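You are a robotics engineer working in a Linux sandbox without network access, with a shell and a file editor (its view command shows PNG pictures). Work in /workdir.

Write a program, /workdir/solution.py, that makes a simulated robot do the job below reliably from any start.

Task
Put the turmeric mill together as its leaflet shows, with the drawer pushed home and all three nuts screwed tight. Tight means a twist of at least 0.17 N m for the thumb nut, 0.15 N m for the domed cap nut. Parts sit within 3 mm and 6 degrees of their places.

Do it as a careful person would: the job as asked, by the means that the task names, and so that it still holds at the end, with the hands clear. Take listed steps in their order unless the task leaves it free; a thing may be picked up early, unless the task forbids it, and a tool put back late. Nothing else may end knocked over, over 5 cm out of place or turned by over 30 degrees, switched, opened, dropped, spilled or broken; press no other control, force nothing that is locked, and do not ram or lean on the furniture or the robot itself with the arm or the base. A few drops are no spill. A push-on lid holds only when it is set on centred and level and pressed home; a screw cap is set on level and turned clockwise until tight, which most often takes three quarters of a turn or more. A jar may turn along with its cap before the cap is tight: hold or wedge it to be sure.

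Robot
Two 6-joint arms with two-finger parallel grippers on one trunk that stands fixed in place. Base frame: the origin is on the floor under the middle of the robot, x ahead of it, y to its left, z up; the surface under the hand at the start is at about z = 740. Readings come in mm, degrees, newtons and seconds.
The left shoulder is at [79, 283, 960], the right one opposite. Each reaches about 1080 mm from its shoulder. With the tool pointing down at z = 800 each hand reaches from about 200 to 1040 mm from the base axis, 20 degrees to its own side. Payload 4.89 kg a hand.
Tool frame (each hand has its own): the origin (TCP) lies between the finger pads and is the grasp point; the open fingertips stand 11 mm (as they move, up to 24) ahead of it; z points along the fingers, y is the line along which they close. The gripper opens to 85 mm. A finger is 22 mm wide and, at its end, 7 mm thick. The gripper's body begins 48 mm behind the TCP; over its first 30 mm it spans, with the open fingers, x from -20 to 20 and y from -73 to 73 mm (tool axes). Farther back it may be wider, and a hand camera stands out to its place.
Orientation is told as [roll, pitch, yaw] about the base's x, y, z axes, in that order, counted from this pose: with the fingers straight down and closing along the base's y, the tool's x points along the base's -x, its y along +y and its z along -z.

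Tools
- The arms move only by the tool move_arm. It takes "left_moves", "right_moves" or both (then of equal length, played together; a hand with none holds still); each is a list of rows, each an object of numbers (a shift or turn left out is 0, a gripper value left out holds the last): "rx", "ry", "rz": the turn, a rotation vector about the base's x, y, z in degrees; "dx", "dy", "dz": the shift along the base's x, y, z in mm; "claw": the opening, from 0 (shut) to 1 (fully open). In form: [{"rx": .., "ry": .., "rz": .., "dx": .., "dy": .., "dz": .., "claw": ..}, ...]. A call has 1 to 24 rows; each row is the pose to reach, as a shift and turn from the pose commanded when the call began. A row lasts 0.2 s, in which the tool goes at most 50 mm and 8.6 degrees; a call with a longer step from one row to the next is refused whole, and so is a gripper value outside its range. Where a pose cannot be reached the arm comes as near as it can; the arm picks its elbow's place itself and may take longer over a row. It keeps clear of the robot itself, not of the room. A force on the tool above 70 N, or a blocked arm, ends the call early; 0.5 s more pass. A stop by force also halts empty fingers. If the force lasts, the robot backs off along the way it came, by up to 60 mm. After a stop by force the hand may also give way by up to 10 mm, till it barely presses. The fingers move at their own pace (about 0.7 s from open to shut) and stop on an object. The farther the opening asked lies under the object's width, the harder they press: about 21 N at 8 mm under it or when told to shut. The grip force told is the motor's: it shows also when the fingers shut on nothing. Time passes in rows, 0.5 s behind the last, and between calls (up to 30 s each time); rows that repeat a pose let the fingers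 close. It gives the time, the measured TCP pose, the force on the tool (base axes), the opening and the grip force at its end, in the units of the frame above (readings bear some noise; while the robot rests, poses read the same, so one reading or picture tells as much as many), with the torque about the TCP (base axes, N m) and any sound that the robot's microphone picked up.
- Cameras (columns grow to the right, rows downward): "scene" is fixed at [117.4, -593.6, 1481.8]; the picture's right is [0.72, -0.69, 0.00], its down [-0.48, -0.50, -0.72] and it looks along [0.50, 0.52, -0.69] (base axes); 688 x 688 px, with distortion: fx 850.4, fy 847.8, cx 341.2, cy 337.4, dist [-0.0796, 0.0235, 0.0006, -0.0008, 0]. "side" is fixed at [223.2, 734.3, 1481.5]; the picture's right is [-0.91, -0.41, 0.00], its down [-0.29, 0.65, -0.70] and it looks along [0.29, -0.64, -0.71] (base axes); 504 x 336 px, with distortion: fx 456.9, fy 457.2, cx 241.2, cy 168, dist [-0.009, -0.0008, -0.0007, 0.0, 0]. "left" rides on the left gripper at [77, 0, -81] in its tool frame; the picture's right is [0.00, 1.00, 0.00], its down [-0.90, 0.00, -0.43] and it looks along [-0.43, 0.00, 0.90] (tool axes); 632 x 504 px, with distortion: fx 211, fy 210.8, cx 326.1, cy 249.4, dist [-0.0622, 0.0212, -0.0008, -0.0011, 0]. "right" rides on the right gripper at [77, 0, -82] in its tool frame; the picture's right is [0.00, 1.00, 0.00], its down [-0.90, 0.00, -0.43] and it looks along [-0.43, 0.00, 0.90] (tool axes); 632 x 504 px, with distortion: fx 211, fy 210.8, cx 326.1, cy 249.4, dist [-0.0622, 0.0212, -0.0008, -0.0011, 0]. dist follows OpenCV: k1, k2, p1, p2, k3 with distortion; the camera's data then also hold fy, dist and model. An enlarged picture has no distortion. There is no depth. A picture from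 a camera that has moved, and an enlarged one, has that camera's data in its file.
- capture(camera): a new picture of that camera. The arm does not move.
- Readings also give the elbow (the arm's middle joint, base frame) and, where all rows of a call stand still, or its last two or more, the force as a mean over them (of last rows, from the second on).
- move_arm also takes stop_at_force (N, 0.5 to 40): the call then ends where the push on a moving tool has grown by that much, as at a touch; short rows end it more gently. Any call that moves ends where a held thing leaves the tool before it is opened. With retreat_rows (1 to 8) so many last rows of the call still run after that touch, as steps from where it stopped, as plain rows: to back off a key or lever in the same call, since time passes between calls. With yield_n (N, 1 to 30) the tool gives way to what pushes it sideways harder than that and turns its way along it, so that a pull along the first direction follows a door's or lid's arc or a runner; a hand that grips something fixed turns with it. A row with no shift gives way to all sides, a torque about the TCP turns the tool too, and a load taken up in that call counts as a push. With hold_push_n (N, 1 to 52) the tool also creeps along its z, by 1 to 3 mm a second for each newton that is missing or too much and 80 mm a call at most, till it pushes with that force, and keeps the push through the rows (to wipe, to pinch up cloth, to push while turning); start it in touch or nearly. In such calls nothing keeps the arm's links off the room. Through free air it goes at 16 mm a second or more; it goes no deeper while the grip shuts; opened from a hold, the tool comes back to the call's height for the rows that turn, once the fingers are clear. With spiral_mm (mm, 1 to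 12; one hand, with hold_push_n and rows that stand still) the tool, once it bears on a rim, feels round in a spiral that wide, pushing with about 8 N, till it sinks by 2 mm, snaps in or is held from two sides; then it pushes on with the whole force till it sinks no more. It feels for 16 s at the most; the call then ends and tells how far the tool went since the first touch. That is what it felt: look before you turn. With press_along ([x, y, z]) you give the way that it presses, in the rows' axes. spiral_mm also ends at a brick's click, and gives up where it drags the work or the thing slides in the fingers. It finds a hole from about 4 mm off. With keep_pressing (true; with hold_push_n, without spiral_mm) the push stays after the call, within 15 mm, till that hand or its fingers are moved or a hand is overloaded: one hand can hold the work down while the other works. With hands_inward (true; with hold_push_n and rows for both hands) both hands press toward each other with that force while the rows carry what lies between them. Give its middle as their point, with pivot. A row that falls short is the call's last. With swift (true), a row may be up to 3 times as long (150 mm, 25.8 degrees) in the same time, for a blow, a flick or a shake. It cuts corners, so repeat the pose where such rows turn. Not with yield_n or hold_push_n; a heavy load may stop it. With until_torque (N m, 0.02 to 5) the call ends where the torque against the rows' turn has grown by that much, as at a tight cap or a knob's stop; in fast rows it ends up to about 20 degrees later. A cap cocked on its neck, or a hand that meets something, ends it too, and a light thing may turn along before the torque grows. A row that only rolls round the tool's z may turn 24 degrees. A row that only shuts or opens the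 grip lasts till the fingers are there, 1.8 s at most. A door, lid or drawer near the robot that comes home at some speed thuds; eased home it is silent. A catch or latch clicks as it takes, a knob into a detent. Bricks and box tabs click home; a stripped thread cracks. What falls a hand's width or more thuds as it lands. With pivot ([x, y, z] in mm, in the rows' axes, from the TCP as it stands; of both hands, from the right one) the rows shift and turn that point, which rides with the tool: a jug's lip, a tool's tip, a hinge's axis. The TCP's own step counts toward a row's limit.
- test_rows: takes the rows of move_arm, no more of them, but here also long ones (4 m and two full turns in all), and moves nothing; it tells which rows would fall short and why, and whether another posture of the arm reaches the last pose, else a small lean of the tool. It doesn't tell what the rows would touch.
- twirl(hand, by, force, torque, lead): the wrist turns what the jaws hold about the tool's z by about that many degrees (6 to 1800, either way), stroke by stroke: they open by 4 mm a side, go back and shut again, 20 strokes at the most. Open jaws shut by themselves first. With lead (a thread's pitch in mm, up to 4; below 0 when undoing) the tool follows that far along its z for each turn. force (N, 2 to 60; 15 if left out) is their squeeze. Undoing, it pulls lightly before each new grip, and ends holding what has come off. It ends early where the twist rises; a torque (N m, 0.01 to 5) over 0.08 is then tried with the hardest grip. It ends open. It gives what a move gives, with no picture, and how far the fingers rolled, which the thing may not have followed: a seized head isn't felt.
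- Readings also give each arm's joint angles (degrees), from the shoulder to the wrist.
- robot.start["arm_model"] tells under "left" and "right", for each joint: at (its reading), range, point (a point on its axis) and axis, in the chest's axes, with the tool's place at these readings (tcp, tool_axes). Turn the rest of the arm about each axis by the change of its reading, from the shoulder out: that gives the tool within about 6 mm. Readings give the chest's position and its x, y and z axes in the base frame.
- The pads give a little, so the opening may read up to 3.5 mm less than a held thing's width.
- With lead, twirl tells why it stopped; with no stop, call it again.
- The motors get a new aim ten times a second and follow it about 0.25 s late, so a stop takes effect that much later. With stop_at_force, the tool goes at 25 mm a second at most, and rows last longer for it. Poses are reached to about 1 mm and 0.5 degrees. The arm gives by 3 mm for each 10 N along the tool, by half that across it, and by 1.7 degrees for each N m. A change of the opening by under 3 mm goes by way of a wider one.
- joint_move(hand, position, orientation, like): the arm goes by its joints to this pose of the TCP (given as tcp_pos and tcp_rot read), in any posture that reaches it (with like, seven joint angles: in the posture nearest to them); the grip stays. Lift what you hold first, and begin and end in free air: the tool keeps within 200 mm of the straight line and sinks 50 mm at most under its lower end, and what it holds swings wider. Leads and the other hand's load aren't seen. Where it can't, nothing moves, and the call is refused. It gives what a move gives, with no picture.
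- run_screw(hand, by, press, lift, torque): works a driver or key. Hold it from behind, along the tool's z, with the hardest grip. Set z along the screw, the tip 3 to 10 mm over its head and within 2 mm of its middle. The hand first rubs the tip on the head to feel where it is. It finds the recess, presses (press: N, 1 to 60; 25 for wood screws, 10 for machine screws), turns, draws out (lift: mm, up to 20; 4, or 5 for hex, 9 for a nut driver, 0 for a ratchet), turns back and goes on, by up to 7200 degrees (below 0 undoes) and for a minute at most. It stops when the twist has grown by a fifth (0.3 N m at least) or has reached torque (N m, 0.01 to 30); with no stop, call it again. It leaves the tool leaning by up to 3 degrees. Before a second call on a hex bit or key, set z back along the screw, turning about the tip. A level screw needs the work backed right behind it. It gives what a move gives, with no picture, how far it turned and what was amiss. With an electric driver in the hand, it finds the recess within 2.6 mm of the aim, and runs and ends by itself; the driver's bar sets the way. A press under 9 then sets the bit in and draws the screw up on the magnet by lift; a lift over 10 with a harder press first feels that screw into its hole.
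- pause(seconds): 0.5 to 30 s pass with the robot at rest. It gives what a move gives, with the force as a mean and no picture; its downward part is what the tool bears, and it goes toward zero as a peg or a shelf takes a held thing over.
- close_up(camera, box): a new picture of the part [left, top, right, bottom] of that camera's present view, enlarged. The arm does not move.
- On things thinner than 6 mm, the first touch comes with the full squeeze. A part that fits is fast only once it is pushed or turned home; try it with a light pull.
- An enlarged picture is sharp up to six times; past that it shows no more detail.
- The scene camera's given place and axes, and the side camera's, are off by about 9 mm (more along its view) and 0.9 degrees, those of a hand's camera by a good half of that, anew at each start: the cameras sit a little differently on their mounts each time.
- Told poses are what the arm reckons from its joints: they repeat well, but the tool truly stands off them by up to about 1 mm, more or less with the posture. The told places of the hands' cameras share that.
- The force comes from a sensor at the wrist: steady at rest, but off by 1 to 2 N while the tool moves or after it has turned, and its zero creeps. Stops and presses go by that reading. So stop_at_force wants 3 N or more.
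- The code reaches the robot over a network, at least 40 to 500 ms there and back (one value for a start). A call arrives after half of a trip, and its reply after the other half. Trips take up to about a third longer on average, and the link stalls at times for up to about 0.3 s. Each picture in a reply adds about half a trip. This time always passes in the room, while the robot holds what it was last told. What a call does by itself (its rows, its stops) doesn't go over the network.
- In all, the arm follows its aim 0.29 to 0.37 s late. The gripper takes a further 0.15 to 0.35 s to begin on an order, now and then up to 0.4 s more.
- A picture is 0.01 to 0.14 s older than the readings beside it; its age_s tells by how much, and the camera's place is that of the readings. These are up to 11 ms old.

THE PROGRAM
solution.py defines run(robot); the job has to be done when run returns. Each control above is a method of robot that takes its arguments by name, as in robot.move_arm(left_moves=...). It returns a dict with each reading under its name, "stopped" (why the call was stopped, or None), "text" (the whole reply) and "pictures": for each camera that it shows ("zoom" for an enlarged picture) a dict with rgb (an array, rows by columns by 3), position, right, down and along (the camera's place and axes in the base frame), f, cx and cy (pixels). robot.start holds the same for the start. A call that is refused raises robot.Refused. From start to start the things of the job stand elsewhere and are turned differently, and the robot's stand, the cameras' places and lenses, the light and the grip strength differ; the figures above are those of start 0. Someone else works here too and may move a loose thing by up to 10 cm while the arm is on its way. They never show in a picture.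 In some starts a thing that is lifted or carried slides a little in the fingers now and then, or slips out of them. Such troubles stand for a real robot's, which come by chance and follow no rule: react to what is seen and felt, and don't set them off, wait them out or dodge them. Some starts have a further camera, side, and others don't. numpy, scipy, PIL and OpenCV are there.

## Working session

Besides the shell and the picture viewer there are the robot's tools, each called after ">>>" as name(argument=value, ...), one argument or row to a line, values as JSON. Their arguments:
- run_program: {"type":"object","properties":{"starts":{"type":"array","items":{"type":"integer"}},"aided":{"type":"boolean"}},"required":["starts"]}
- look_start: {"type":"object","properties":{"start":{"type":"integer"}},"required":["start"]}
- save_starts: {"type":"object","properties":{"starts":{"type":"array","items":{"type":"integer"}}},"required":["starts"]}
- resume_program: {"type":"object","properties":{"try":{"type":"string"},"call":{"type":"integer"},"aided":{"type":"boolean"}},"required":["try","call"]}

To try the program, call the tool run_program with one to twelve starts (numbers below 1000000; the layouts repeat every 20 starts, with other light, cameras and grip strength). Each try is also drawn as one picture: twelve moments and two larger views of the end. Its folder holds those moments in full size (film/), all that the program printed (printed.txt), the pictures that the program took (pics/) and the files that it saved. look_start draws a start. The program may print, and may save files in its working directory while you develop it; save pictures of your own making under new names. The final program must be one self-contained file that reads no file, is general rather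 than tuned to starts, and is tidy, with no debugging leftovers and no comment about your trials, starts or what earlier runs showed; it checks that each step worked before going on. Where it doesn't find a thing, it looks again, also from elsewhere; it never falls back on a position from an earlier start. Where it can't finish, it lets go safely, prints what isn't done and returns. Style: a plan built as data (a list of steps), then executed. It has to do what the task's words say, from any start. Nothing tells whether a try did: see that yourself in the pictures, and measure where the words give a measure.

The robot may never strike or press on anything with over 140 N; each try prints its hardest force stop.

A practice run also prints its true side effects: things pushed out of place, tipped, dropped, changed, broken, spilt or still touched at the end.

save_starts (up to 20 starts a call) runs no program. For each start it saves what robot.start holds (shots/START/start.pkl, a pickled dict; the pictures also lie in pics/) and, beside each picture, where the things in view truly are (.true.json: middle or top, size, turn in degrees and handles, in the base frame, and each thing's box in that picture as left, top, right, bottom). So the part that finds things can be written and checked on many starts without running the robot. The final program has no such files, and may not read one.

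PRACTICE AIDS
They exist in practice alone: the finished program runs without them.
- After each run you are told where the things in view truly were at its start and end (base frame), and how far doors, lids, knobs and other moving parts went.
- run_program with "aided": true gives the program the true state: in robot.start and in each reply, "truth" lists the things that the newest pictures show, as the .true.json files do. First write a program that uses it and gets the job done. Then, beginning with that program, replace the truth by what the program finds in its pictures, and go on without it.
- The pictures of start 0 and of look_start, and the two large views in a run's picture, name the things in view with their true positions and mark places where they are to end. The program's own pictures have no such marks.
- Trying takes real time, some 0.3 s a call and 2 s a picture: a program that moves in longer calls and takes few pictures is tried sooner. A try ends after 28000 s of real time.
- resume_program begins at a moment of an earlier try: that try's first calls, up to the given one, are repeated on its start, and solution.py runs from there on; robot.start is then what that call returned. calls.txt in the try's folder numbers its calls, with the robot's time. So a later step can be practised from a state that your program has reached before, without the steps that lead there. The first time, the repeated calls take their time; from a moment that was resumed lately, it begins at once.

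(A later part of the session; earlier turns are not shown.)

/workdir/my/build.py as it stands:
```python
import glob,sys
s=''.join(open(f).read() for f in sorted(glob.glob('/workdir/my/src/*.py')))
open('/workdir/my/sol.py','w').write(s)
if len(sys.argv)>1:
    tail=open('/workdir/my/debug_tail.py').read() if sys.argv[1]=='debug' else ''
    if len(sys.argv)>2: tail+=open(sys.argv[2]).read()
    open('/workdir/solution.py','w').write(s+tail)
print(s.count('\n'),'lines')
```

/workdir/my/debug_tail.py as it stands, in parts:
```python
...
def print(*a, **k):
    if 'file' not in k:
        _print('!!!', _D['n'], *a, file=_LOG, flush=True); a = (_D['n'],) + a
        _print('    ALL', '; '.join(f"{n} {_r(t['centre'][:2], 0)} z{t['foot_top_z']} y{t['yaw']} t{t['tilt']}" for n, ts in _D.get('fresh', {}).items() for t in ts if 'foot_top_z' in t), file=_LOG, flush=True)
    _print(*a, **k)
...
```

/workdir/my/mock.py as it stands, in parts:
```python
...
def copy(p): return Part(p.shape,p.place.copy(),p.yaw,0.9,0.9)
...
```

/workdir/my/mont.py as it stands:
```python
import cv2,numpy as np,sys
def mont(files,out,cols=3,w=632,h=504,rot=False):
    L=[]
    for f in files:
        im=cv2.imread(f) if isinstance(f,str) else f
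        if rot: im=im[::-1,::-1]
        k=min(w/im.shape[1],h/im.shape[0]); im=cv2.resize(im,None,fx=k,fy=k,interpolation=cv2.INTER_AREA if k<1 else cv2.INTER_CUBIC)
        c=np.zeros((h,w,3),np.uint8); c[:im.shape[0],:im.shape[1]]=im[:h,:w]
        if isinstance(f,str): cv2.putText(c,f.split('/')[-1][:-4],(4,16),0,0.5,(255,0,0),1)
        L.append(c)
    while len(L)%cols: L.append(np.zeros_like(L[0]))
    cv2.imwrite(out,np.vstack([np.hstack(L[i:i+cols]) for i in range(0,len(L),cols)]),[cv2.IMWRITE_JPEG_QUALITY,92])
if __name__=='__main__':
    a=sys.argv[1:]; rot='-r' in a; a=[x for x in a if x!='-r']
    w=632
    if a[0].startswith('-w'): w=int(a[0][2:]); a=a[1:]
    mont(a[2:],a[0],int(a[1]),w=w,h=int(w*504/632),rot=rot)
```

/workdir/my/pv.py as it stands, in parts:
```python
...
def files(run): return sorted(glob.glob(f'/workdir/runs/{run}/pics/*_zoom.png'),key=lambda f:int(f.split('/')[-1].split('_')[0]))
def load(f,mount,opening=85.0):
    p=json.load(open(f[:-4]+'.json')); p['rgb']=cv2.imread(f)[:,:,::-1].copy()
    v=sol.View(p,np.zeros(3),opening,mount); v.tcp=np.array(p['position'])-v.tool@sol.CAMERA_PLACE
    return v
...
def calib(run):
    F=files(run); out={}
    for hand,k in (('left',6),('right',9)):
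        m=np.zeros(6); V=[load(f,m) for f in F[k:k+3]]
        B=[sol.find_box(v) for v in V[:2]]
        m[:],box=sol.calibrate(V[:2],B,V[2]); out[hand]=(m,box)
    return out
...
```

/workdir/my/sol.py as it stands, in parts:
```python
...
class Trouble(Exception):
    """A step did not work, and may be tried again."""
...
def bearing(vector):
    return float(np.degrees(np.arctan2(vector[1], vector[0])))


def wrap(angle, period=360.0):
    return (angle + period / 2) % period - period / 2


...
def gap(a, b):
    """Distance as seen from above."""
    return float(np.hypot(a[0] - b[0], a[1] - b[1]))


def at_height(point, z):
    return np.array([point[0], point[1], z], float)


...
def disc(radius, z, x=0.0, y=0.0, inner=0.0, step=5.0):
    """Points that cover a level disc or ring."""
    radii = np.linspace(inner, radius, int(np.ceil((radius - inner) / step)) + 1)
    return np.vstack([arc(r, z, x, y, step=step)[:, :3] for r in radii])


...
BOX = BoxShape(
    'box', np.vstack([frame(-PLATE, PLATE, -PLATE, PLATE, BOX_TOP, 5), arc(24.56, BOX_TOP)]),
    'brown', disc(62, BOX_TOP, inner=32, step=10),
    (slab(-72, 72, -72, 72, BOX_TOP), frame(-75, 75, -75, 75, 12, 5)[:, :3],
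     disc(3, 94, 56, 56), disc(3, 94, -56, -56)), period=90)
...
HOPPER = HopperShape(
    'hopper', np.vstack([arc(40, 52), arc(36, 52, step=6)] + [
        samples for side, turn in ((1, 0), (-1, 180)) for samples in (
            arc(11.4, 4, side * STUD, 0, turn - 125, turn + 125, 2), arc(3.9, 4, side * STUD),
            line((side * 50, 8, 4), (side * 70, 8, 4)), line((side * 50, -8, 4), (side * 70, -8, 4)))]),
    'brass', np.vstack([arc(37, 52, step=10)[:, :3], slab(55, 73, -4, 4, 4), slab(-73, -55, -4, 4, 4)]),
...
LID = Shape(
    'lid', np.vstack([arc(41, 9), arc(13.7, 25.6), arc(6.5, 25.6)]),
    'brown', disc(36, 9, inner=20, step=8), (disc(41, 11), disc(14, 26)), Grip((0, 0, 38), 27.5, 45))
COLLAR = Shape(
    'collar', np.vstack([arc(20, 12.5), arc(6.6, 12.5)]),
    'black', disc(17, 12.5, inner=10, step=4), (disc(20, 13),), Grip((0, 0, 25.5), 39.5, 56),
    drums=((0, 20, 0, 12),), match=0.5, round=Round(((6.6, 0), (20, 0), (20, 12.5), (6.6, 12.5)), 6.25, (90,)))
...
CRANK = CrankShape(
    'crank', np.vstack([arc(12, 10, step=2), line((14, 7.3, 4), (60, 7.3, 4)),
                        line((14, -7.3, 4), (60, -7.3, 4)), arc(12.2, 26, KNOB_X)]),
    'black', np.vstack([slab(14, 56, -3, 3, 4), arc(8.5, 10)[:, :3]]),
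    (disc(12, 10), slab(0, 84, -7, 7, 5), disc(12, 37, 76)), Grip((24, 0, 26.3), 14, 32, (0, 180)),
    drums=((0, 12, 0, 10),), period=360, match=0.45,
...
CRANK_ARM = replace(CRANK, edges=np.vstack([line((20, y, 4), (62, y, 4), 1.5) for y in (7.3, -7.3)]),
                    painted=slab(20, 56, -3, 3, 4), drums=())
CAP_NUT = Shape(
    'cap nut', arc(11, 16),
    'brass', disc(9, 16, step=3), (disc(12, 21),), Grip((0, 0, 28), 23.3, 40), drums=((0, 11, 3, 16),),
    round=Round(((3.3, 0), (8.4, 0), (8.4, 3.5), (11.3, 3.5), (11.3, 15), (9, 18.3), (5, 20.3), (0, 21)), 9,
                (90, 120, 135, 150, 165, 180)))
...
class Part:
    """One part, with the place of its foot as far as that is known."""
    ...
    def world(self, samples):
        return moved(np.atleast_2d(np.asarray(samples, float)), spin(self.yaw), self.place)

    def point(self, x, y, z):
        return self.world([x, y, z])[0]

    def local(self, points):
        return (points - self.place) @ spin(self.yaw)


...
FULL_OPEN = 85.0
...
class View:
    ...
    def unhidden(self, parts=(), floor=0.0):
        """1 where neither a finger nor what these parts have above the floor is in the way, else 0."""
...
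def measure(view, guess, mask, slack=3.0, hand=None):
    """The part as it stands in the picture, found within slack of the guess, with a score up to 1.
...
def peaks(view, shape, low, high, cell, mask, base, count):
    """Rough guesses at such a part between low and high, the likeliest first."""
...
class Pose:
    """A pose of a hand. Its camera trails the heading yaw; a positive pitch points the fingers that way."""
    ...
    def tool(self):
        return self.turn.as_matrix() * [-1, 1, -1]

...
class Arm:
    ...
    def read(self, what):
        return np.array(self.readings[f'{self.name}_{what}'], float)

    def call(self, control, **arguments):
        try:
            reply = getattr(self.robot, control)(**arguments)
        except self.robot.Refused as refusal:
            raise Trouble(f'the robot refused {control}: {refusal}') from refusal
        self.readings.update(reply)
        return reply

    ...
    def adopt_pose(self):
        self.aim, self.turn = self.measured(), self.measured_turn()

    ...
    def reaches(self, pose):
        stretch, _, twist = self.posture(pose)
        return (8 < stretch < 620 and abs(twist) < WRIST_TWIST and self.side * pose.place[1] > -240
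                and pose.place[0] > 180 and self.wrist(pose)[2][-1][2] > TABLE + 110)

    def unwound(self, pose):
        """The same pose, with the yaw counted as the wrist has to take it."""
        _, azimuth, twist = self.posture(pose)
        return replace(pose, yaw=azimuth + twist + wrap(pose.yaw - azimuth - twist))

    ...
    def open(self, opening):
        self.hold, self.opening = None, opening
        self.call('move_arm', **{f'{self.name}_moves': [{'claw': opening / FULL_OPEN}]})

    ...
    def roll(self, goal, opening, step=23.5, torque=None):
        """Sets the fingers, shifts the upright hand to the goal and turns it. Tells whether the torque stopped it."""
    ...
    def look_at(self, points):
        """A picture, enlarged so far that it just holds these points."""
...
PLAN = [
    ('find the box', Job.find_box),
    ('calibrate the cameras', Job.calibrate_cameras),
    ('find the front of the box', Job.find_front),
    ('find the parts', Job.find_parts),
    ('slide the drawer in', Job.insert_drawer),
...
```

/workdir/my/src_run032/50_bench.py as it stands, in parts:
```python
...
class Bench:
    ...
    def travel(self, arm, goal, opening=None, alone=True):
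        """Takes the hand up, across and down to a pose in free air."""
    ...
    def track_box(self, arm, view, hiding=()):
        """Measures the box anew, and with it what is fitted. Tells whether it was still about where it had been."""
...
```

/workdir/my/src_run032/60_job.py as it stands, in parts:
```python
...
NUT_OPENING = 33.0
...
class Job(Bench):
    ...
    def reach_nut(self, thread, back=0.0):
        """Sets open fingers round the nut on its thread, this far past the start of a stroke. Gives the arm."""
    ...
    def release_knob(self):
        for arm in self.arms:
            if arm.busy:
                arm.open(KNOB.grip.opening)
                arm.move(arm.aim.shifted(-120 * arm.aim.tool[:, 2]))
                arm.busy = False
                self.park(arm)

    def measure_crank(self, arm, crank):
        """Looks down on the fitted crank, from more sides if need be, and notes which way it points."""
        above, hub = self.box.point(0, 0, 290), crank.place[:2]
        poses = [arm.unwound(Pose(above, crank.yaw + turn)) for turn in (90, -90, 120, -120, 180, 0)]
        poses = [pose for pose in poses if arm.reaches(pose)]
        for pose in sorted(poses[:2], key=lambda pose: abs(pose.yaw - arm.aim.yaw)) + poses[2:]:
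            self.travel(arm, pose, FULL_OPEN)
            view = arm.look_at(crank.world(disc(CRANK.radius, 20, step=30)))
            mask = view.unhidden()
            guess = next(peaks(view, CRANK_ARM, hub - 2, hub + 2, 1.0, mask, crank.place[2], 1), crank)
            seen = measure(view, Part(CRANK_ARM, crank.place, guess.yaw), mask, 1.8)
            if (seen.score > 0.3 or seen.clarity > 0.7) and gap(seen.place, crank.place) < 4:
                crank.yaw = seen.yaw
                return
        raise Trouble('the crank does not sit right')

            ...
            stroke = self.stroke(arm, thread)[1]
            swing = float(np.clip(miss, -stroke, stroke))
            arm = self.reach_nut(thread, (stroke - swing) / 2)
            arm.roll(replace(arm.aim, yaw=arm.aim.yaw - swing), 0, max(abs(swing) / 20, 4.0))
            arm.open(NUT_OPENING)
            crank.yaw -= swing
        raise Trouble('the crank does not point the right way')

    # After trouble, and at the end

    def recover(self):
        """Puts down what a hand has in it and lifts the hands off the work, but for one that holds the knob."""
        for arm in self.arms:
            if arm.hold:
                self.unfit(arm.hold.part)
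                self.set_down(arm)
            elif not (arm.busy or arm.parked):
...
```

```bash
cd /workdir/my; cat > t27.py <<'E'
import sys,numpy as np,sol,pv,cv2
from sol import *
from mont import mont
from multiprocessing import Pool
def one(run):
    F=pv.files(run); C=pv.calib(run)
    import json
    # which hand took the last picture: compare focal / try both
    out=[]
    f=F[-1]; p=json.load(open(f[:-4]+'.json'))
    hand=p.get('camera') or ''
    best=None
    for h in ('left','right'):
        v=pv.load(f,C[h][0]); box=C[h][1]
        b=measure(v,Part(BOX,box.place.copy(),box.yaw),v.unhidden([Part(HOPPER,box.point(0,0,78),box.yaw+45),Part(HOPPER,box.point(0,0,78),box.yaw+135)]),4.0)
        if best is None or b.score>best[0].score: best=(b,h,v,box)
    b,h,v,box=best
    s=f'{run} {h} keys={list(p)[:0]} box moved {np.round(b.place-box.place,1)} sc {b.score:.2f}'
    for shape,z in ((CAP_NUT,173),(COLLAR,149),(LID,123)):
        m=measure(v,Part(shape,at_height(b.place,box.place[2]+z)),v.unhidden(),4.0)
        s+=f' | {shape.name} {np.round((m.place-b.place)[:2],1)} cl {m.clarity:.2f}'
    return s,f
runs=['032_start%d'%k for k in (302,303,304,305,306,307,308,309,313,318,320,321)]
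with Pool(4) as P: R=P.map(one,runs)
for s,f in R: print(s)
mont([f for s,f in R],'/tmp/last.png',4,w=400,h=319)
E
time python3 t27.py
```

```text
032_start302 right keys=[] box moved [ 0.3 -0.1  0. ] sc 0.84 | cap nut [-0.1 -2.5] cl 0.84 | collar [-0.5 -1.1] cl 0.68 | lid [-0.6 -0.8] cl 0.57
032_start303 right keys=[] box moved [-1.1  0.7  0. ] sc 0.91 | cap nut [0.4 0.3] cl 0.95 | collar [ 0.3 -0.2] cl 0.74 | lid [ 0.8 -0. ] cl 0.59
032_start304 right keys=[] box moved [0.2 0.2 0. ] sc 0.91 | cap nut [-0.7  0.2] cl 0.66 | collar [0.7 0.2] cl 0.66 | lid [0.7 0.2] cl 0.55
032_start305 right keys=[] box moved [-0.2  0.1  0. ] sc 0.95 | cap nut [ 1.  -0.2] cl 0.86 | collar [0.6 0.2] cl 0.68 | lid [0.5 0.1] cl 0.49
032_start306 right keys=[] box moved [ 0.5 -0.1  0. ] sc 0.91 | cap nut [0.5 0.7] cl 0.90 | collar [0.4 0.1] cl 0.68 | lid [0.1 0.2] cl 0.59
032_start307 left keys=[] box moved [-0.1 -0.9  0. ] sc 0.93 | cap nut [0.8 0. ] cl 0.86 | collar [ 0.  -0.1] cl 0.68 | lid [ 0.6 -0.1] cl 0.58
032_start308 right keys=[] box moved [-0.2 -0.3  0. ] sc 0.95 | cap nut [0.1 0.8] cl 0.91 | collar [0.  0.1] cl 0.70 | lid [0.2 0.3] cl 0.52
032_start309 right keys=[] box moved [0. 0. 0.] sc 0.88 | cap nut [-1.   0.1] cl 0.86 | collar [-0.6  0. ] cl 0.70 | lid [-0.6  0.3] cl 0.59
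032_start313 right keys=[] box moved [-0.1 -0.2  0. ] sc 0.96 | cap nut [-0.9 -0.3] cl 0.86 | collar [-1.2 -0.2] cl 0.64 | lid [-0.5  0.1] cl 0.54
032_start318 right keys=[] box moved [ 0.2 -0.5  0. ] sc 0.95 | cap nut [-0.9  0.3] cl 0.95 | collar [-0.6  0.1] cl 0.73 | lid [-0.4  0.4] cl 0.62
032_start320 right keys=[] box moved [-0.3 -0.7  0. ] sc 0.89 | cap nut [ 0.2 -2.1] cl 0.96 | collar [ 0.2 -0.6] cl 0.71 | lid [ 0.  -0.3] cl 0.57
032_start321 right keys=[] box moved [ 0. -0.  0.] sc 0.93 | cap nut [ 1.  -0.2] cl 0.83 | collar [ 0.6 -0.3] cl 0.64 | lid [ 0.4 -0.1] cl 0.58
real	0m9.497s
user	0m16.081s
sys	0m0.859s
```

```bash
cd /workdir/my; sed -n 20,125p src/30_vision.py; sed -n 160,235p src/30_vision.py
```

```text
class View:
    """A picture from a hand's camera, with the tool's pose when it was taken."""

    def __init__(self, picture, tcp, opening, mount):
        self.rgb = picture['rgb']
        self.focal, self.middle = picture['f'], np.array([picture['cx'], picture['cy']])
        axes = np.column_stack([picture['right'], picture['down'], picture['along']])
        self.tool = Rotation.from_matrix(axes).as_matrix() @ CAMERA_AXES.T
        self.tcp, self.opening, self.mount = np.array(tcp, float), opening, mount

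    def camera(self, mount=None):
        mount = self.mount if mount is None else mount
        turn = Rotation.from_rotvec(mount[3:6], degrees=True).as_matrix()
        return self.tcp + self.tool @ (CAMERA_PLACE + mount[:3]), self.tool @ CAMERA_AXES @ turn

    def project(self, points, mount=None):
        eye, axes = self.camera(mount)
        seen = (points[..., :3] - eye) @ axes
        return seen[..., :2] / np.maximum(seen[..., 2:], 5.0) * self.focal + self.middle

    def scale(self, point):
        """Pixels to a millimetre at this point."""
        eye, axes = self.camera()
        return self.focal / max((point[:3] - eye) @ axes[:, 2], 5.0)

    def ground(self):
        """The stretch of table in the picture, as its lowest and highest x and y."""
        eye, axes = self.camera()
        rows, columns = self.rgb.shape[:2]
        corners = np.array([(0, 0), (columns, 0), (0, rows), (columns, rows)])
        rays = np.column_stack([(corners - self.middle) / self.focal, np.ones(4)]) @ axes.T
        spots = eye + rays * ((eye[2] - TABLE) / np.maximum(-rays[:, 2:], 0.6))
        return spots[:, :2].min(0), spots[:, :2].max(0)

    def cover(self, blocks, grow=0):
        """A mask of the pixels that these convex blocks take up."""
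        mask = np.zeros(self.rgb.shape[:2], np.uint8)
        for block in blocks:
            pixels = np.clip(self.project(block), -1e4, 1e4).astype(np.int32)
            cv2.fillConvexPoly(mask, cv2.convexHull(pixels), 1)
        return cv2.dilate(mask, np.ones((2 * grow + 1,) * 2, np.uint8))

    def unhidden(self, parts=(), floor=0.0):
        """1 where neither a finger nor what these parts have above the floor is in the way, else 0."""
        blocks = [moved(block, self.tool, self.tcp) for block in gripper_blocks(self.opening)]
        tops = [(part.world(block), max(part.place[2], floor)) for part in parts for block in part.shape.blocks]
        blocks += [np.vstack([top, top * [1, 1, 0] + foot * UP]) for top, foot in tops if top[:, 2].max() > floor + 2.5]
        mask = 1 - self.cover(blocks, 3).astype(np.float32)
        mask[:4] = mask[-4:] = mask[:, :4] = mask[:, -4:] = 0
        return mask

    @cached_property
    def tones(self):
        """Brightness and two colour differences, weighted so that shadows make weak edges."""
        red, green, blue = cv2.split(cv2.GaussianBlur(np.sqrt(self.rgb.astype(np.float32) / 255), (0, 0), 0.8))
        return cv2.merge([(red + green + blue) * 0.58, (red - green) * 1.8, (green - blue) * 1.8])

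    @cached_property
    def paints(self):
        """How much each pixel has of each paint, judged against the colour of the table's wood."""
        red, green, blue = cv2.split(np.log(cv2.GaussianBlur(self.rgb.astype(np.float32), (0, 0), 1.0) + 8))
        redness, warmth = red - green, green - blue
        wood = (warmth > 0.25) & (warmth < 0.75) & (redness > 0.03) & (redness < 0.8 * warmth)
        if wood.mean() < 0.01:
            wood[:] = True
        redness = redness - float(np.median(redness[wood]))
        warmth = warmth / max(float(np.median(warmth[wood])), 0.25)
        light = green - float(np.median(green[wood]))
        brown = ramp(redness + 0.35 * (1 - warmth), 0.07, 0.14) * ramp(warmth, 0.25, 0.4)
        return {
            'grey': ramp(warmth, 0.72, 0.52) * ramp(light, -0.75, -0.45),
            'black': ramp(warmth, 0.8, 0.6) * ramp(light, -0.25, -0.5),
            'dark': ramp(warmth, 1.15, 0.9) * ramp(light, -0.15, -0.4),
            'brass': ramp(warmth, 1.3, 1.7),
            'brown': brown,
            'glare': ramp(np.minimum(red, blue), 5.3, 5.45),
            'wood': ramp(warmth, 0.58, 0.72) * ramp(warmth, 1.5, 1.3) * ramp(light, -0.9, -0.6) * (1 - brown),
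        }

    def edge_profiles(self, samples, reach, mount=None):
        """Each sample's pixel and normal, and the strength of an edge at each offset along that normal."""
        pixels = self.project(samples, mount)
        along = self.project(samples[:, :3] + 0.1 * samples[:, 3:], mount) - pixels
        along /= np.linalg.norm(along, axis=1, keepdims=True) + 1e-9
        normals = along[:, ::-1] * [-1, 1]
        offsets = np.arange(-np.ceil(reach) - 1, np.ceil(reach) + 1.1, 0.5)
        across = pixels[:, None] + normals[:, None] * offsets[:, None]
        tones = np.mean([sample(self.tones, across + along[:, None] * k, cv2.INTER_CUBIC) for k in range(-2, 3)], 0)
        return pixels, normals, offsets[1:-1], np.linalg.norm(tones[:, 2:] - tones[:, :-2], axis=2)

    def find_edges(self, samples, reach, mask, mount=None):
        """The clearest edge within reach of each sample: pixels, normals, and weights (0 where none shows)."""
        pixels, normals, offsets, strength = self.edge_profiles(samples, reach, mount)
        left, peak, right = strength[:, :-2], strength[:, 1:-1], strength[:, 2:]
        merit = peak * (peak >= left) * (peak >= right) * np.exp(-(offsets[1:-1] / reach) ** 2)
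        pick = np.arange(len(samples)), merit.argmax(1)
        bend = np.minimum(left[pick] - 2 * peak[pick] + right[pick], -1e-9)
        shift = offsets[1:-1][pick[1]] + 0.25 * (left[pick] - right[pick]) / bend * (merit[pick] > 0)
        weight = ramp(peak[pick], 0.008, 0.035) * (merit[pick] > 0) * sample(mask, pixels[None])[0]
        return pixels + normals * shift[:, None], normals, weight

    def edge_errors(self, samples, edges, mount=None):
        pixels, normals, weight = edges
        return ((self.project(samples, mount) - pixels) * normals).sum(1) * weight


    return scores.max(0), np.asarray(yaws, float)[scores.argmax(0)]


def fit_pose(view, samples_at, guess, spread, mask, reaches=(1.5, 0.8)):
    """Adjusts the numbers in guess till the edge samples that they give lie on the picture's edges."""
    values = np.array(guess, float)
    scale = view.scale(samples_at(values).mean(0))
    for reach in reaches:
        reach = max(reach * scale, 1.5)
        edges = view.find_edges(samples_at(values), reach, mask)
        values = least_squares(lambda v: np.r_[robust(view.edge_errors(samples_at(v), edges), reach / 4),
                                               (v - guess) / spread], values, max_nfev=12).x
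    return values


def support(view, samples, mask):
    """The share of the samples that lie on an edge, and the share that is in view."""
    slack = max(0.6 * view.scale(samples.mean(0)), 1.0)
    pixels, _, offsets, strength = view.edge_profiles(samples, 3 * slack)
    near = strength[:, np.abs(offsets) <= slack].max(1)
    seen = sample(mask, pixels[None])[0]
    clear = ramp(near, 0.01, 0.04) * ramp(near / (strength.max(1) + 1e-6), 0.3, 0.8)
    return float((clear * seen).sum() / max(seen.sum(), 1.0)), float(seen.mean())


def paint_share(view, paint, points, mask):
    pixels = view.project(points)[None]
    seen = sample(mask, pixels)
    return float((sample(view.paints[paint], pixels) * seen).sum() / max(seen.sum(), 1.0))


def measure(view, guess, mask, slack=3.0, hand=None):
    """The part as it stands in the picture, found within slack of the guess, with a score up to 1.

    A part in a hand with this yaw stays midway between the fingers, and square to them if they are on its flats.
    """
    shape, z, axes = guess.shape, guess.place[2], spin(hand or 0)[:2, :2]
    cell, turning = max(0.6, slack / 12), shape.period and (hand is None or len(shape.grip.turns) > 2)
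    turns = np.arange(-1.5 * slack, 1.51 * slack, 1.5 * cell) / shape.radius if turning else np.zeros(1)
    outline, low = shape.outline(guess.local(view.camera()[0])), guess.place[:2] - slack
    scores, yaws = sweep(view, shape, outline, low, low + 2 * slack, cell, guess.yaw + np.degrees(turns), mask, z)
    shifts = (cell * np.indices(scores.shape)[::-1].reshape(2, -1).T - slack) @ axes
    scores = scores.ravel() - (hand is not None) * (np.abs(shifts[:, 1]) > 0.5)

    def part_at(values):
        return Part(shape, at_height(guess.place[:2] + axes @ values[:2], z), values[2])

    found = []
    for _ in range(3 if slack > 4 else 1):    # from afar, one edge of a wall is easily taken for the other
        best = scores.argmax()
        scores[np.hypot(*(shifts - shifts[best]).T) < 2.5] = -1
        part = part_at(fit_pose(view, lambda values: part_at(values).world(outline), [*shifts[best], yaws.flat[best]],
                                [3, 3 if hand is None else 0.05, 3 if turning else 0.01], mask))
        edges, seen = support(view, part.world(outline), mask)
        paint, glare = (paint_share(view, kind, part.world(shape.painted), mask) for kind in (shape.paint, 'glare'))
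        part.clarity = edges * ramp(seen, 0.2, 0.6)
        part.score = part.clarity * (0.2 + 0.8 * ramp(paint + glare / 2, 0.1, 0.7))
        found.append(part)
    return max(found, key=lambda part: part.clarity)


def peaks(view, shape, low, high, cell, mask, base, count):
    """Rough guesses at such a part between low and high, the likeliest first."""
    low, high = np.maximum(low, view.ground()[0]), np.minimum(high, view.ground()[1])
    if (high <= low).any():
        return
    yaws = np.arange(0, shape.period, 140 * cell / shape.radius) if shape.period else [0]
    scores, best_yaws = sweep(view, shape, shape.edges, low, high, cell, yaws, mask, base)
    for _ in range(count):
        row, column = np.unravel_index(scores.argmax(), scores.shape)
        if scores[row, column] > 0.2:
            place = at_height(low + cell * np.array([column, row]), base)
            yield Part(shape, place, best_yaws[row, column], float(scores[row, column]))
        cv2.circle(scores, (int(column), int(row)), int(15 / cell), 0, -1)
```

View /tmp/last.png

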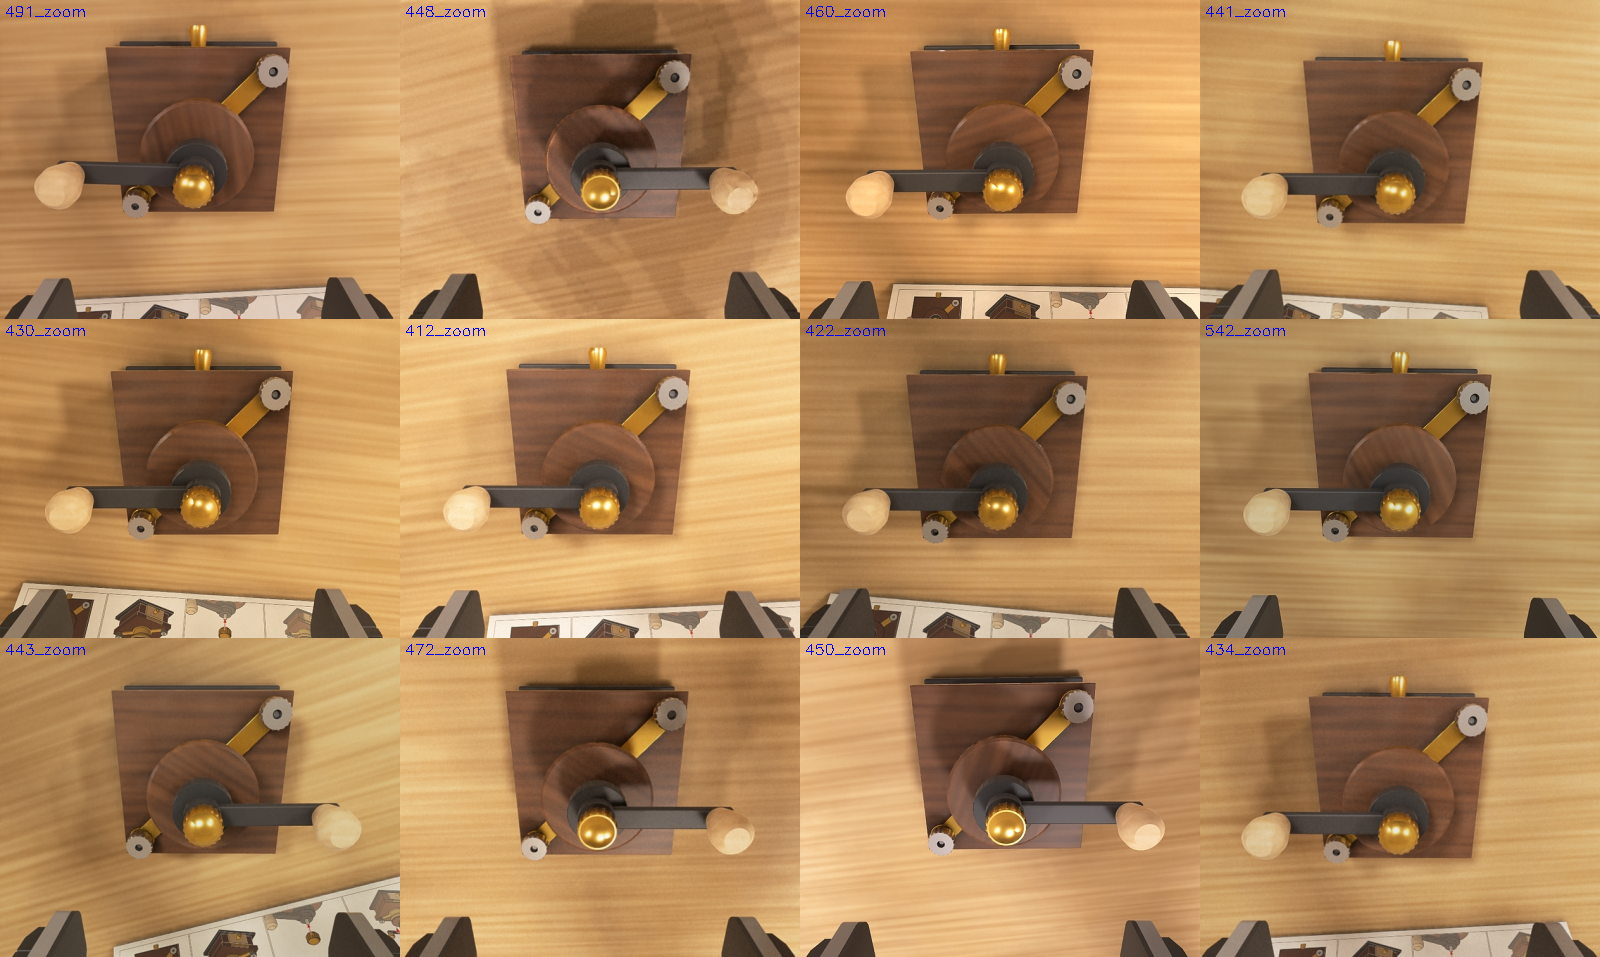

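```bash
cd /workdir/my; cat > t28.py <<'E'
import sys,numpy as np,sol,pv,cv2,json,glob
from sol import *
from multiprocessing import Pool
def one(run):
  try:
    F=pv.files(run); C=pv.calib(run); s=run
    last=None
    for f in F[-4:]:
        best=None
        for h in ('left','right'):
            v=pv.load(f,C[h][0],33.0); box=C[h][1]
            m=measure(v,Part(CAP_NUT,at_height(box.place,box.place[2]+173)),v.unhidden(),4.0)
            b=measure(v,Part(BOX,box.place.copy(),box.yaw),v.unhidden([Part(HOPPER,box.point(0,0,78),box.yaw+45),Part(HOPPER,box.point(0,0,78),box.yaw+135)]),4.0)
            k=-np.linalg.norm(b.place-box.place)+3*b.score if v.tcp[2]>1000 else -np.linalg.norm((m.place-box.place)[:2])+m.clarity
            if best is None or k>best[0]: best=(k,h,v,box,m,b)
        k,h,v,box,m,b=best
        ref=b if v.tcp[2]>1000 and b.score>0.5 else box
        yaw=bearing(-v.tool[:,0])
        s+=f'\n   {f.split("/")[-1][:3]} {h[0]} tcp {np.round(v.tcp-box.place,1)} yaw {yaw:.0f} nut {np.round((m.place-ref.place)[:2],1)} cl {m.clarity:.2f} box sc {b.score:.2f}'
    return s
  except Exception as e: return run+repr(e)
runs=['032_start%d'%k for k in (302,320,303,304,309,321)]
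with Pool(4) as P:
    for s in P.map(one,runs): print(s)
E
time python3 t28.py; ls /workdir/runs/*/state_*point* | head -30
```

```text
032_start302
   430 r tcp [ -0.5   0.7 224.1] yaw 127 nut [-4.1  4.4] cl 0.47 box sc 0.88
   478 r tcp [-2.00e-01  8.00e-01  2.53e+02] yaw 55 nut [-0.2  1.3] cl 0.79 box sc 0.09
   483 r tcp [-2.0e-01 -0.0e+00  2.9e+02] yaw -5 nut [-0.1 -0.1] cl 0.84 box sc 0.84
   491 r tcp [ -0.3   0.8 289.7] yaw -2 nut [-0.2 -2.5] cl 0.84 box sc 0.84
032_start320
   388 l tcp [ -2.6   1.2 223.7] yaw 135 nut [ 3.4 -2. ] cl 0.55 box sc 0.78
   437 r tcp [ -0.6  -0.5 252.7] yaw 54 nut [-0.6  0.7] cl 0.78 box sc 0.08
   442 r tcp [-3.000e-01 -1.000e-01  2.905e+02] yaw -4 nut [ 0.1 -0.1] cl 0.85 box sc 0.85
   450 r tcp [ -1.    0.3 289.6] yaw 173 nut [ 0.2 -2.1] cl 0.96 box sc 0.89
032_start303
   389 l tcp [ -1.2   0.5 224.9] yaw 124 nut [-2.   4.9] cl 0.73 box sc 0.30
   436 r tcp [-8.000e-01  2.000e-01  2.533e+02] yaw 61 nut [-0.6  0.6] cl 0.75 box sc 0.15
   441 r tcp [ -0.6   0.3 289.6] yaw 0 nut [0.1 0.3] cl 0.88 box sc 0.93
   448 r tcp [ -0.7   0.6 290.6] yaw 167 nut [0.4 0.3] cl 0.95 box sc 0.91
032_start304
   440 r tcp [  0.7   0.  252.6] yaw 40 nut [1.1 0.1] cl 0.76 box sc 0.16
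   445 r tcp [-5.000e-01 -2.000e-01  2.898e+02] yaw -0 nut [0.8 0.2] cl 0.79 box sc 0.89
   453 r tcp [ -0.3  -0.4 289.6] yaw 2 nut [0.9 0.4] cl 0.78 box sc 0.88
   460 r tcp [-2.000e-01 -1.000e-01  2.896e+02] yaw 1 nut [ 0.1 -0.4] cl 0.77 box sc 0.91
032_start309
   523 r tcp [ -0.9  -0.3 254.2] yaw 116 nut [-1.1  0.9] cl 0.93 box sc 0.11
   528 r tcp [ -1.1  -0.  290.7] yaw 177 nut [-0.6 -0.2] cl 0.94 box sc 0.95
   535 r tcp [-6.000e-01  1.000e-01  2.901e+02] yaw 1 nut [-1.1 -0.6] cl 0.89 box sc 0.87
   542 r tcp [ -1.4   0.5 290.2] yaw 1 nut [-1.   0.1] cl 0.86 box sc 0.88
032_start321
   414 r tcp [ -0.4   0.3 254.1] yaw 79 nut [ 0.4 -0.4] cl 0.85 box sc 0.23
   419 r tcp [-6.000e-01  2.000e-01  2.903e+02] yaw 6 nut [0.  0.7] cl 0.85 box sc 0.94
   427 r tcp [ -0.5  -0.3 290.4] yaw 176 nut [ 0.4 -0.8] cl 0.92 box sc 0.93
   434 r tcp [ -0.3   0.3 289.7] yaw -4 nut [ 1.  -0.2] cl 0.83 box sc 0.93
/workdir/runs/016_start16/state_387_point_the_crank_as_the_leaflet_shows.pkl
/workdir/runs/016_start2/state_432_point_the_crank_as_the_leaflet_shows.pkl
/workdir/runs/016_start6/state_431_point_the_crank_as_the_leaflet_shows.pkl
/workdir/runs/017_start1/state_484_point_the_crank_as_the_leaflet_shows.pkl
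/workdir/runs/017_start10/state_381_point_the_crank_as_the_leaflet_shows.pkl
/workdir/runs/017_start11/state_390_point_the_crank_as_the_leaflet_shows.pkl
/workdir/runs/017_start13/state_406_point_the_crank_as_the_leaflet_shows.pkl
/workdir/runs/017_start17/state_386_point_the_crank_as_the_leaflet_shows.pkl
/workdir/runs/017_start3/state_415_point_the_crank_as_the_leaflet_shows.pkl
/workdir/runs/017_start4/state_423_point_the_crank_as_the_leaflet_shows.pkl
/workdir/runs/019_start20/state_525_point_the_crank_as_the_leaflet_shows.pkl
/workdir/runs/019_start25/state_412_point_the_crank_as_the_leaflet_shows.pkl
/workdir/runs/019_start26/state_389_point_the_crank_as_the_leaflet_shows.pkl
/workdir/runs/019_start27/state_378_point_the_crank_as_the_leaflet_shows.pkl
/workdir/runs/019_start28/state_370_point_the_crank_as_the_leaflet_shows.pkl
/workdir/runs/019_start32/state_411_point_the_crank_as_the_leaflet_shows.pkl
/workdir/runs/019_start34/state_366_point_the_crank_as_the_leaflet_shows.pkl
/workdir/runs/019_start35/state_397_point_the_crank_as_the_leaflet_shows.pkl
/workdir/runs/019_start36/state_386_point_the_crank_as_the_leaflet_shows.pkl
/workdir/runs/019_start38/state_384_point_the_crank_as_the_leaflet_shows.pkl
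/workdir/runs/019_start39/state_426_point_the_crank_as_the_leaflet_shows.pkl
/workdir/runs/020_start22/state_412_point_the_crank_as_the_leaflet_shows.pkl
/workdir/runs/020_start40/state_484_point_the_crank_as_the_leaflet_shows.pkl
/workdir/runs/020_start41/state_499_point_the_crank_as_the_leaflet_shows.pkl
/workdir/runs/020_start42/state_456_point_the_crank_as_the_leaflet_shows.pkl
/workdir/runs/020_start43/state_392_point_the_crank_as_the_leaflet_shows.pkl
/workdir/runs/020_start44/state_417_point_the_crank_as_the_leaflet_shows.pkl
/workdir/runs/020_start45/state_674_point_the_crank_as_the_leaflet_shows.pkl
/workdir/runs/020_start46/state_456_point_the_crank_as_the_leaflet_shows.pkl
/workdir/runs/020_start47/state_374_point_the_crank_as_the_leaflet_shows.pkl
real	0m8.367s
user	0m14.602s
sys	0m1.033s
```

```bash
cd /workdir/my; cat ed.py; python3 - <<'E'
p='src/60_job.py'; s=open(p).read()
old=s[s.index('    def measure_crank(self'):s.index('    # After trouble, and at the end')]
new='''    def measure_crank(self, arm, crank, nut):
        """Looks down on the fitted crank, from more sides if need be, and notes its heading and its nut's place."""
        above, hub = self.box.point(0, 0, 290), crank.place[:2]
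        poses = [arm.unwound(Pose(above, crank.yaw + turn)) for turn in (90, -90, 120, -120, 180, 0)]
        poses = [pose for pose in poses if arm.reaches(pose)]
        for pose in sorted(poses[:2], key=lambda pose: abs(pose.yaw - arm.aim.yaw)) + poses[2:]:
            self.travel(arm, pose, FULL_OPEN)
            view = arm.look_at(crank.world(disc(CRANK.radius, 20, step=30)))
            self.track_box(arm, view)
            mask = view.unhidden()
            guess = next(peaks(view, CRANK_ARM, hub - 2, hub + 2, 1.0, mask, crank.place[2], 1), crank)
            seen = measure(view, Part(CRANK_ARM, crank.place, guess.yaw), mask, 1.8)
            top = measure(view, Part(CAP_NUT, at_height(self.box.place, nut.place[2])), mask, 4.0)
            if (seen.score > 0.3 or seen.clarity > 0.7) and top.clarity > 0.4 and gap(seen.place, crank.place) < 4:
                crank.yaw, nut.place = seen.yaw, top.place
                return
        raise Trouble('the crank does not sit right')

    def point_crank(self, seat, thread):
        """Swings the crank by its tight nut to where the leaflet shows it, and sets the shaft upright in its play."""
        self.release_knob()
        crank, nut = self.seated[seat], self.seated[thread.seat]
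        arm = min(self.arms, key=lambda arm: arm.parked)
        for lean in (1.6, 1.6, 1.6, 1.6, 2.2, 2.8, 2.8):
            self.measure_crank(arm, crank, nut)
            miss = wrap(crank.yaw - self.box.yaw)
            if abs(miss) < 1.5 and gap(nut.place, self.box.place) < lean:
                return
            stroke = self.stroke(arm, thread)[1]
            swing = float(np.clip(miss, -stroke, stroke))
            arm = self.reach_nut(thread, (stroke - swing) / 2)
            end = Pose(at_height(self.box.place, arm.aim.place[2]), arm.aim.yaw - swing)
            arm.roll(end, 0, max(abs(swing) / 20, 4.0))
            arm.open(NUT_OPENING)
            crank.yaw -= swing
        raise Trouble('the crank does not point the right way')

'''
open(p,'w').write(s.replace(old,new))
E
python3 build.py; ls /workdir/runs/02[6-9]*/state_*point* /workdir/runs/031*/state_*point* 2>/dev/null | tail -5; grep -n "class Bench" -A32 src/50_bench.py
```

```text
import glob
def sub(old,new,count=1):
    hits=[p for p in sorted(glob.glob('/workdir/my/src/*.py')) if old in open(p).read()]
    assert len(hits)==1,(len(hits),old)
    s=open(hits[0]).read(); assert count==0 or s.count(old)==count,(s.count(old),old)
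    open(hits[0],'w').write(s.replace(old,new))
def between(a,b,new):
    """replace from the start of a up to (not including) b"""
    hits=[p for p in sorted(glob.glob('/workdir/my/src/*.py')) if a in open(p).read()]
    assert len(hits)==1,(len(hits),a)
    s=open(hits[0]).read(); assert s.count(a)==1,a
    i=s.index(a); j=s.index(b,i+len(a)) if b else len(s)
    open(hits[0],'w').write(s[:i]+new+s[j:])
2106 lines
/workdir/runs/029_start204/state_489_point_the_crank_as_the_leaflet_shows.pkl
/workdir/runs/029_start206/state_419_point_the_crank_as_the_leaflet_shows.pkl
/workdir/runs/029_start207/state_541_point_the_crank_as_the_leaflet_shows.pkl
/workdir/runs/029_start208/state_484_point_the_crank_as_the_leaflet_shows.pkl
/workdir/runs/029_start209/state_563_point_the_crank_as_the_leaflet_shows.pkl
52:class Bench:
53-    """What is known of the table and the parts on it, and the ways to move among them.
54-
55-    A `use` is a function that tells how well an arm, with a given hold on a part, could do what comes next.
56-    """
57-
58-    def __init__(self, robot):
59-        readings = dict(robot.start)
60-        self.arms = [Arm(robot, name, readings) for name in ('left', 'right')]
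61-        self.box, self.parts = None, [Part(shape) for shape in LOOSE_PARTS]
62-        self.views, self.clutter, self.keep_free = [], np.zeros((0, 3)), np.zeros((0, 3))
63-        self.misses = []       # the poses in which a hand has failed to take a part
64-
65-    def other(self, arm):
66-        return next(other for other in self.arms if other is not arm)
67-
68-    def loose(self, shape=None):
69-        return [part for part in self.parts if not part.fitted and shape in (None, part.shape.rests[0])]
70-
71-    def standing(self, *skip):
72-        """The box and the parts whose places are known, but for these and any in a hand."""
73-        skip += tuple(arm.hold.part for arm in self.arms if arm.hold)
74-        return [part for part in [self.box] + self.parts if part and part.place is not None and part not in skip]
75-
76-    def obstacles(self, arm, *skip):
77-        other = self.other(arm)
78-        points = [self.clutter] + [part.world(part.shape.solid) for part in self.standing(*skip)]
79-        return np.vstack(points + [other.body(other.aim)] * other.busy)
80-
81-    # Moving about
82-
83-    def safe_height(self, arm, poses, opening):
84-        """The lowest height of the TCP at which the hand and its load pass over everything in these poses."""
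```

```bash
cd /workdir/my; cat > mkpoint.py <<'E'
"""resume a plain run at its last look on the crank"""
import sys,glob,base64,json,os,numpy as np,pv
from sol import *
S={}
for run,n in (a.split(':') for a in sys.argv[1:]):
    C=pv.calib(run); F=pv.files(run); box=C['right'][1]
    v=pv.load(F[-1],C['right'][0]); hub=box.place[:2]
    g=next(peaks(v,CRANK_ARM,hub-2,hub+2,1.0,v.unhidden(),box.place[2]+163,1))
    yaw=g.yaw+wrap(box.yaw-g.yaw,90)
    lens={h:{k:json.load(open(f'/workdir/runs/{run}/pics/000_{h}.json'))[k] for k in('f','cx','cy')} for h in C}
    S=dict(n=int(n),lens=lens,mount={h:C[h][0].tolist() for h in C},table={h:float(C[h][1].place[2]) for h in C},box=box.place.tolist(),yaw=float(yaw),crank=float(g.yaw))
    print(run,S['box'],yaw,g.yaw)
f=glob.glob('/workdir/runs/029_start209/state_*point*.pkl')[0]
s=f"""
_S={S!r}
_D['resume']=(_S['n'],'point the crank as the leaflet shows',{base64.b64encode(open(f,'rb').read()).decode()!r},_S['lens'])
def _first(job,seat,thread):
    if not _D.get('once'):
        _D['once']=1
        box=Part(BOX,np.array(_S['box']),_S['yaw'])
        for part in job.parts:
            part.place, part.yaw = box.world(job.box.local(part.place))[0], part.yaw + box.yaw - job.box.yaw
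        job.box=box; job.clutter=job.clutter[:0]; job.seated[seat].yaw=_S['crank']
        job.arms[0].call('pause',seconds=0.5)
        for arm in job.arms:
            arm.mount[:]=_S['mount'][arm.name]; arm.table=_S['table'][arm.name]; arm.adopt_pose(); arm.busy=False; arm.hold=None
            arm.opening=float(arm.read('width')); arm.parked=gap(arm.aim.place,box.place)>100
    return Job0.point_crank(job,seat,thread)
Job0=Job
PLAN[-1]=(PLAN[-1][0],_first)+PLAN[-1][2:]
"""
open('/workdir/my/x_resume.py','w').write(s); os.system('python3 /workdir/my/build.py debug /workdir/my/x_resume.py')
E
python3 mkpoint.py 032_start302:437
```

```text
2106 lines
032_start302 [649.6007843725118, -73.25897195806807, 740.8569737743446] 268.1328002781421 266.2850754843271
```

>>> resume_program(
  try="032_start302",
  call=437,
  aided=true,
)

```text
start 302: the program ran to its end; ended at 1084 s after 13 calls; force stops 0; side effects: none; picture: runs/033_start302/film.png
truly, at the start (base frame, mm): mill box middle [649.0, -73.0, 787.0], turned -92.0 degrees; mill drawer middle [523.0, 80.0, 761.0], turned -103.0 degrees; ring burr middle [790.0, -34.0, 755.0], turned 120.0 degrees; burr shaft middle [730.0, 87.0, 803.0], turned -88.0 degrees; mill hopper middle [708.0, -275.0, 766.0], turned -93.0 degrees; hopper lid middle [552.0, 232.0, 753.0], turned -168.0 degrees; grind collar middle [802.0, 109.0, 746.0], turned -23.0 degrees; mill crank middle [831.0, -215.0, 758.0], turned -113.0 degrees; thumb nut middle [495.0, -290.0, 748.0], turned -5.0 degrees; thumb nut middle [561.0, -223.0, 748.0], turned -71.0 degrees; domed cap nut middle [510.0, -115.0, 750.0], turned -145.0 degrees; day turntable middle [690.0, -475.0, 767.0], turned -90.0 degrees
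truly, at the end (base frame, mm): mill box middle [649.0, -73.0, 787.0], turned -92.0 degrees; mill drawer middle [617.0, -72.0, 773.0], turned -92.0 degrees; ring burr middle [650.0, -73.0, 815.0], turned 120.0 degrees; burr shaft middle [648.0, -73.0, 863.0], turned 76.0 degrees; mill hopper middle [649.0, -73.0, 844.0], turned -93.0 degrees; hopper lid middle [649.0, -74.0, 876.0], turned -172.0 degrees; grind collar middle [649.0, -74.0, 896.0], turned -28.0 degrees; mill crank middle [647.0, -112.0, 922.0], turned -91.0 degrees; thumb nut middle [595.0, -15.0, 830.0], turned -7.0 degrees; thumb nut middle [703.0, -131.0, 830.0], turned 140.0 degrees; domed cap nut middle [648.0, -74.0, 924.0], turned -24.0 degrees; day turntable middle [690.0, -475.0, 767.0], turned -90.0 degrees; carousel foot middle [690.0, -690.0, 815.0], turned -90.0 degrees
450 The mill is put together.
```

```bash
cd /workdir; cut -c1-260 runs/033_start302/log.txt; cd my; python3 mkpoint.py 032_start320:400
```

```text
### point the crank as the leaflet shows @call 437 clock 0 cpu 2
438 1060.3 l _first<traced 0 {'seconds': 0.5} [450.1, 470.0, 1040.2] [0.0, -0.2, 0.0] F [1.5, 4.3, -0.9] T [-0.65, 0.26, -0.22] w 45.2 0.1  
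438 1060.3 r _first<traced 0 {'seconds': 0.5} [649.3, -72.7, 1030.7] [0.2, -0.2, -2.0] F [-3.8, -4.1, 0.8] T [0.68, -0.62, -0.09] w 85.2 0.1  
439 1061.8 r move<travel<measure_crank<point_crank 2  [649.8, -73.7, 1031.8] [-0.3, 0.2, -3.7] F [-3.9, -4.2, 1.1] T [0.68, -0.64, -0.09] w 85.2 0.0  
440 close_up {'camera': 'right', 'box': [207, 131, 443, 319]} view<_v<look_at<measure_crank
    measure box [650.0, -73.7, 740.9] yaw 267.9 score 0.87 ERR [1.0, -0.7, 0.9] yaw -0.1 tilt 0 moved [0.4, -0.4, 0.0] -0.2
    measure crank [648.5, -73.7, 904.5] yaw 266.6 score 0.96 ERR [2.5, 40.3, 2.5] yaw 0.6 tilt 1 moved [-1.6, 0.0, 0.0] 0.3
    measure cap nut [649.7, -76.3, 913.9] yaw -0.0 score 0.82 ERR [0.7, -0.3, 0.9] yaw 0.0 tilt 1 moved [-0.2, -2.6, 0.0] -0.0
441 1065.4 r move<travel<reach_nut<point_crank 4  [649.7, -76.7, 993.0] [0.1, -0.1, 18.2] F [-3.2, -3.0, 0.9] T [0.49, -0.52, -0.07] w 33.2 0.2  
442 1068.7 r move<reach_nut<point_crank<_first 11 {'stop_at_force': 5} [649.8, -76.9, 942.5] [0.1, -0.1, 18.2] F [0.0, 0.3, 0.5] T [-0.04, -0.01, 0.0] w 33.2 0.1  
443 1070.9 r roll<point_crank<_first<traced 4  [650.0, -74.4, 942.4] [-0.3, -0.1, 19.7] F [0.5, -0.5, -0.1] T [-0.16, 0.0, 0.0] w 23.6 29.9  
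      T shaft 76 z800 t1 | crank -92 z903 t0 | p nut -24 z913 t0
444 1073.0 r open<point_crank<_first<traced 1  [650.1, -74.5, 942.4] [0.1, 0.1, 19.7] F [0.2, 0.0, -0.1] T [0.02, 0.03, 0.0] w 32.5 0.1  
445 1074.5 r move<travel<measure_crank<point_crank 2  [650.1, -74.4, 975.1] [0.1, 0.1, 19.7] F [0.8, -0.2, -0.5] T [0.04, 0.1, -0.02] w 32.8 0.1  
446 1076.4 r move<travel<measure_crank<point_crank 4  [649.7, -74.4, 1030.3] [-0.2, 0.0, -2.1] F [-0.7, -0.9, -0.4] T [0.16, -0.12, -0.02] w 84.8 0.1  
447 close_up {'camera': 'right', 'box': [207, 131, 444, 320]} view<_v<look_at<measure_crank
    measure box [649.8, -73.9, 740.9] yaw 267.9 score 0.86 ERR [0.8, -0.9, 0.9] yaw -0.1 tilt 0 moved [-0.2, -0.2, 0.0] -0.0
    measure crank [648.0, -75.1, 904.5] yaw 268.7 score 0.92 ERR [1.0, 36.9, 1.5] yaw -0.3 tilt 0 moved [-1.9, -1.2, 0.0] 0.8
    measure cap nut [649.2, -74.5, 913.9] yaw 0.0 score 0.86 ERR [1.2, -0.5, 0.9] yaw 0.0 tilt 0 moved [-0.6, -0.7, 0.0] 0.0
### take the hands clear @call 447 clock 1076.4 cpu 2
448 1078.6 r open<recover<clear_hands<traced 1  [649.7, -74.4, 1030.3] [-0.2, 0.0, -2.0] F [-0.6, -0.7, 0.0] T [0.14, -0.11, -0.02] w 84.8 0.2  
449 1080.1 r move<recover<clear_hands<traced 2  [649.7, -74.4, 1030.3] [-0.2, 0.0, -2.0] F [-0.7, -1.0, 0.0] T [0.18, -0.13, -0.01] w 84.8 0.1  
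450 1083.4 r move<travel<park<clear_hands 11  [450.1, -469.7, 1039.8] [0.1, 0.2, 0.1] F [-0.3, -0.3, 0.2] T [0.06, -0.05, -0.01] w 84.8 0.1  
!!! 450 The mill is put together.
    ALL mill box [649.0, -73.0] z[740.0, 834.0] y-92.0 t0; mill drawer [617.0, -72.0] z[752.0, 795.0] y-92.0 t0; ring burr [650.0, -73.0] z[800.0, 830.0] y120.0 t0; burr shaft [648.0, -73.0] z[800.0, 926.0] y76.0 t1; mill hopper [649.0, -73.0] z[818.0, 870.0] 
END clock 1083.4 cpu 2.494224797
2106 lines
032_start320 [567.7524111821648, -16.9034455577942, 740.4515705982288] 263.36916969064765 263.09603266415553
```

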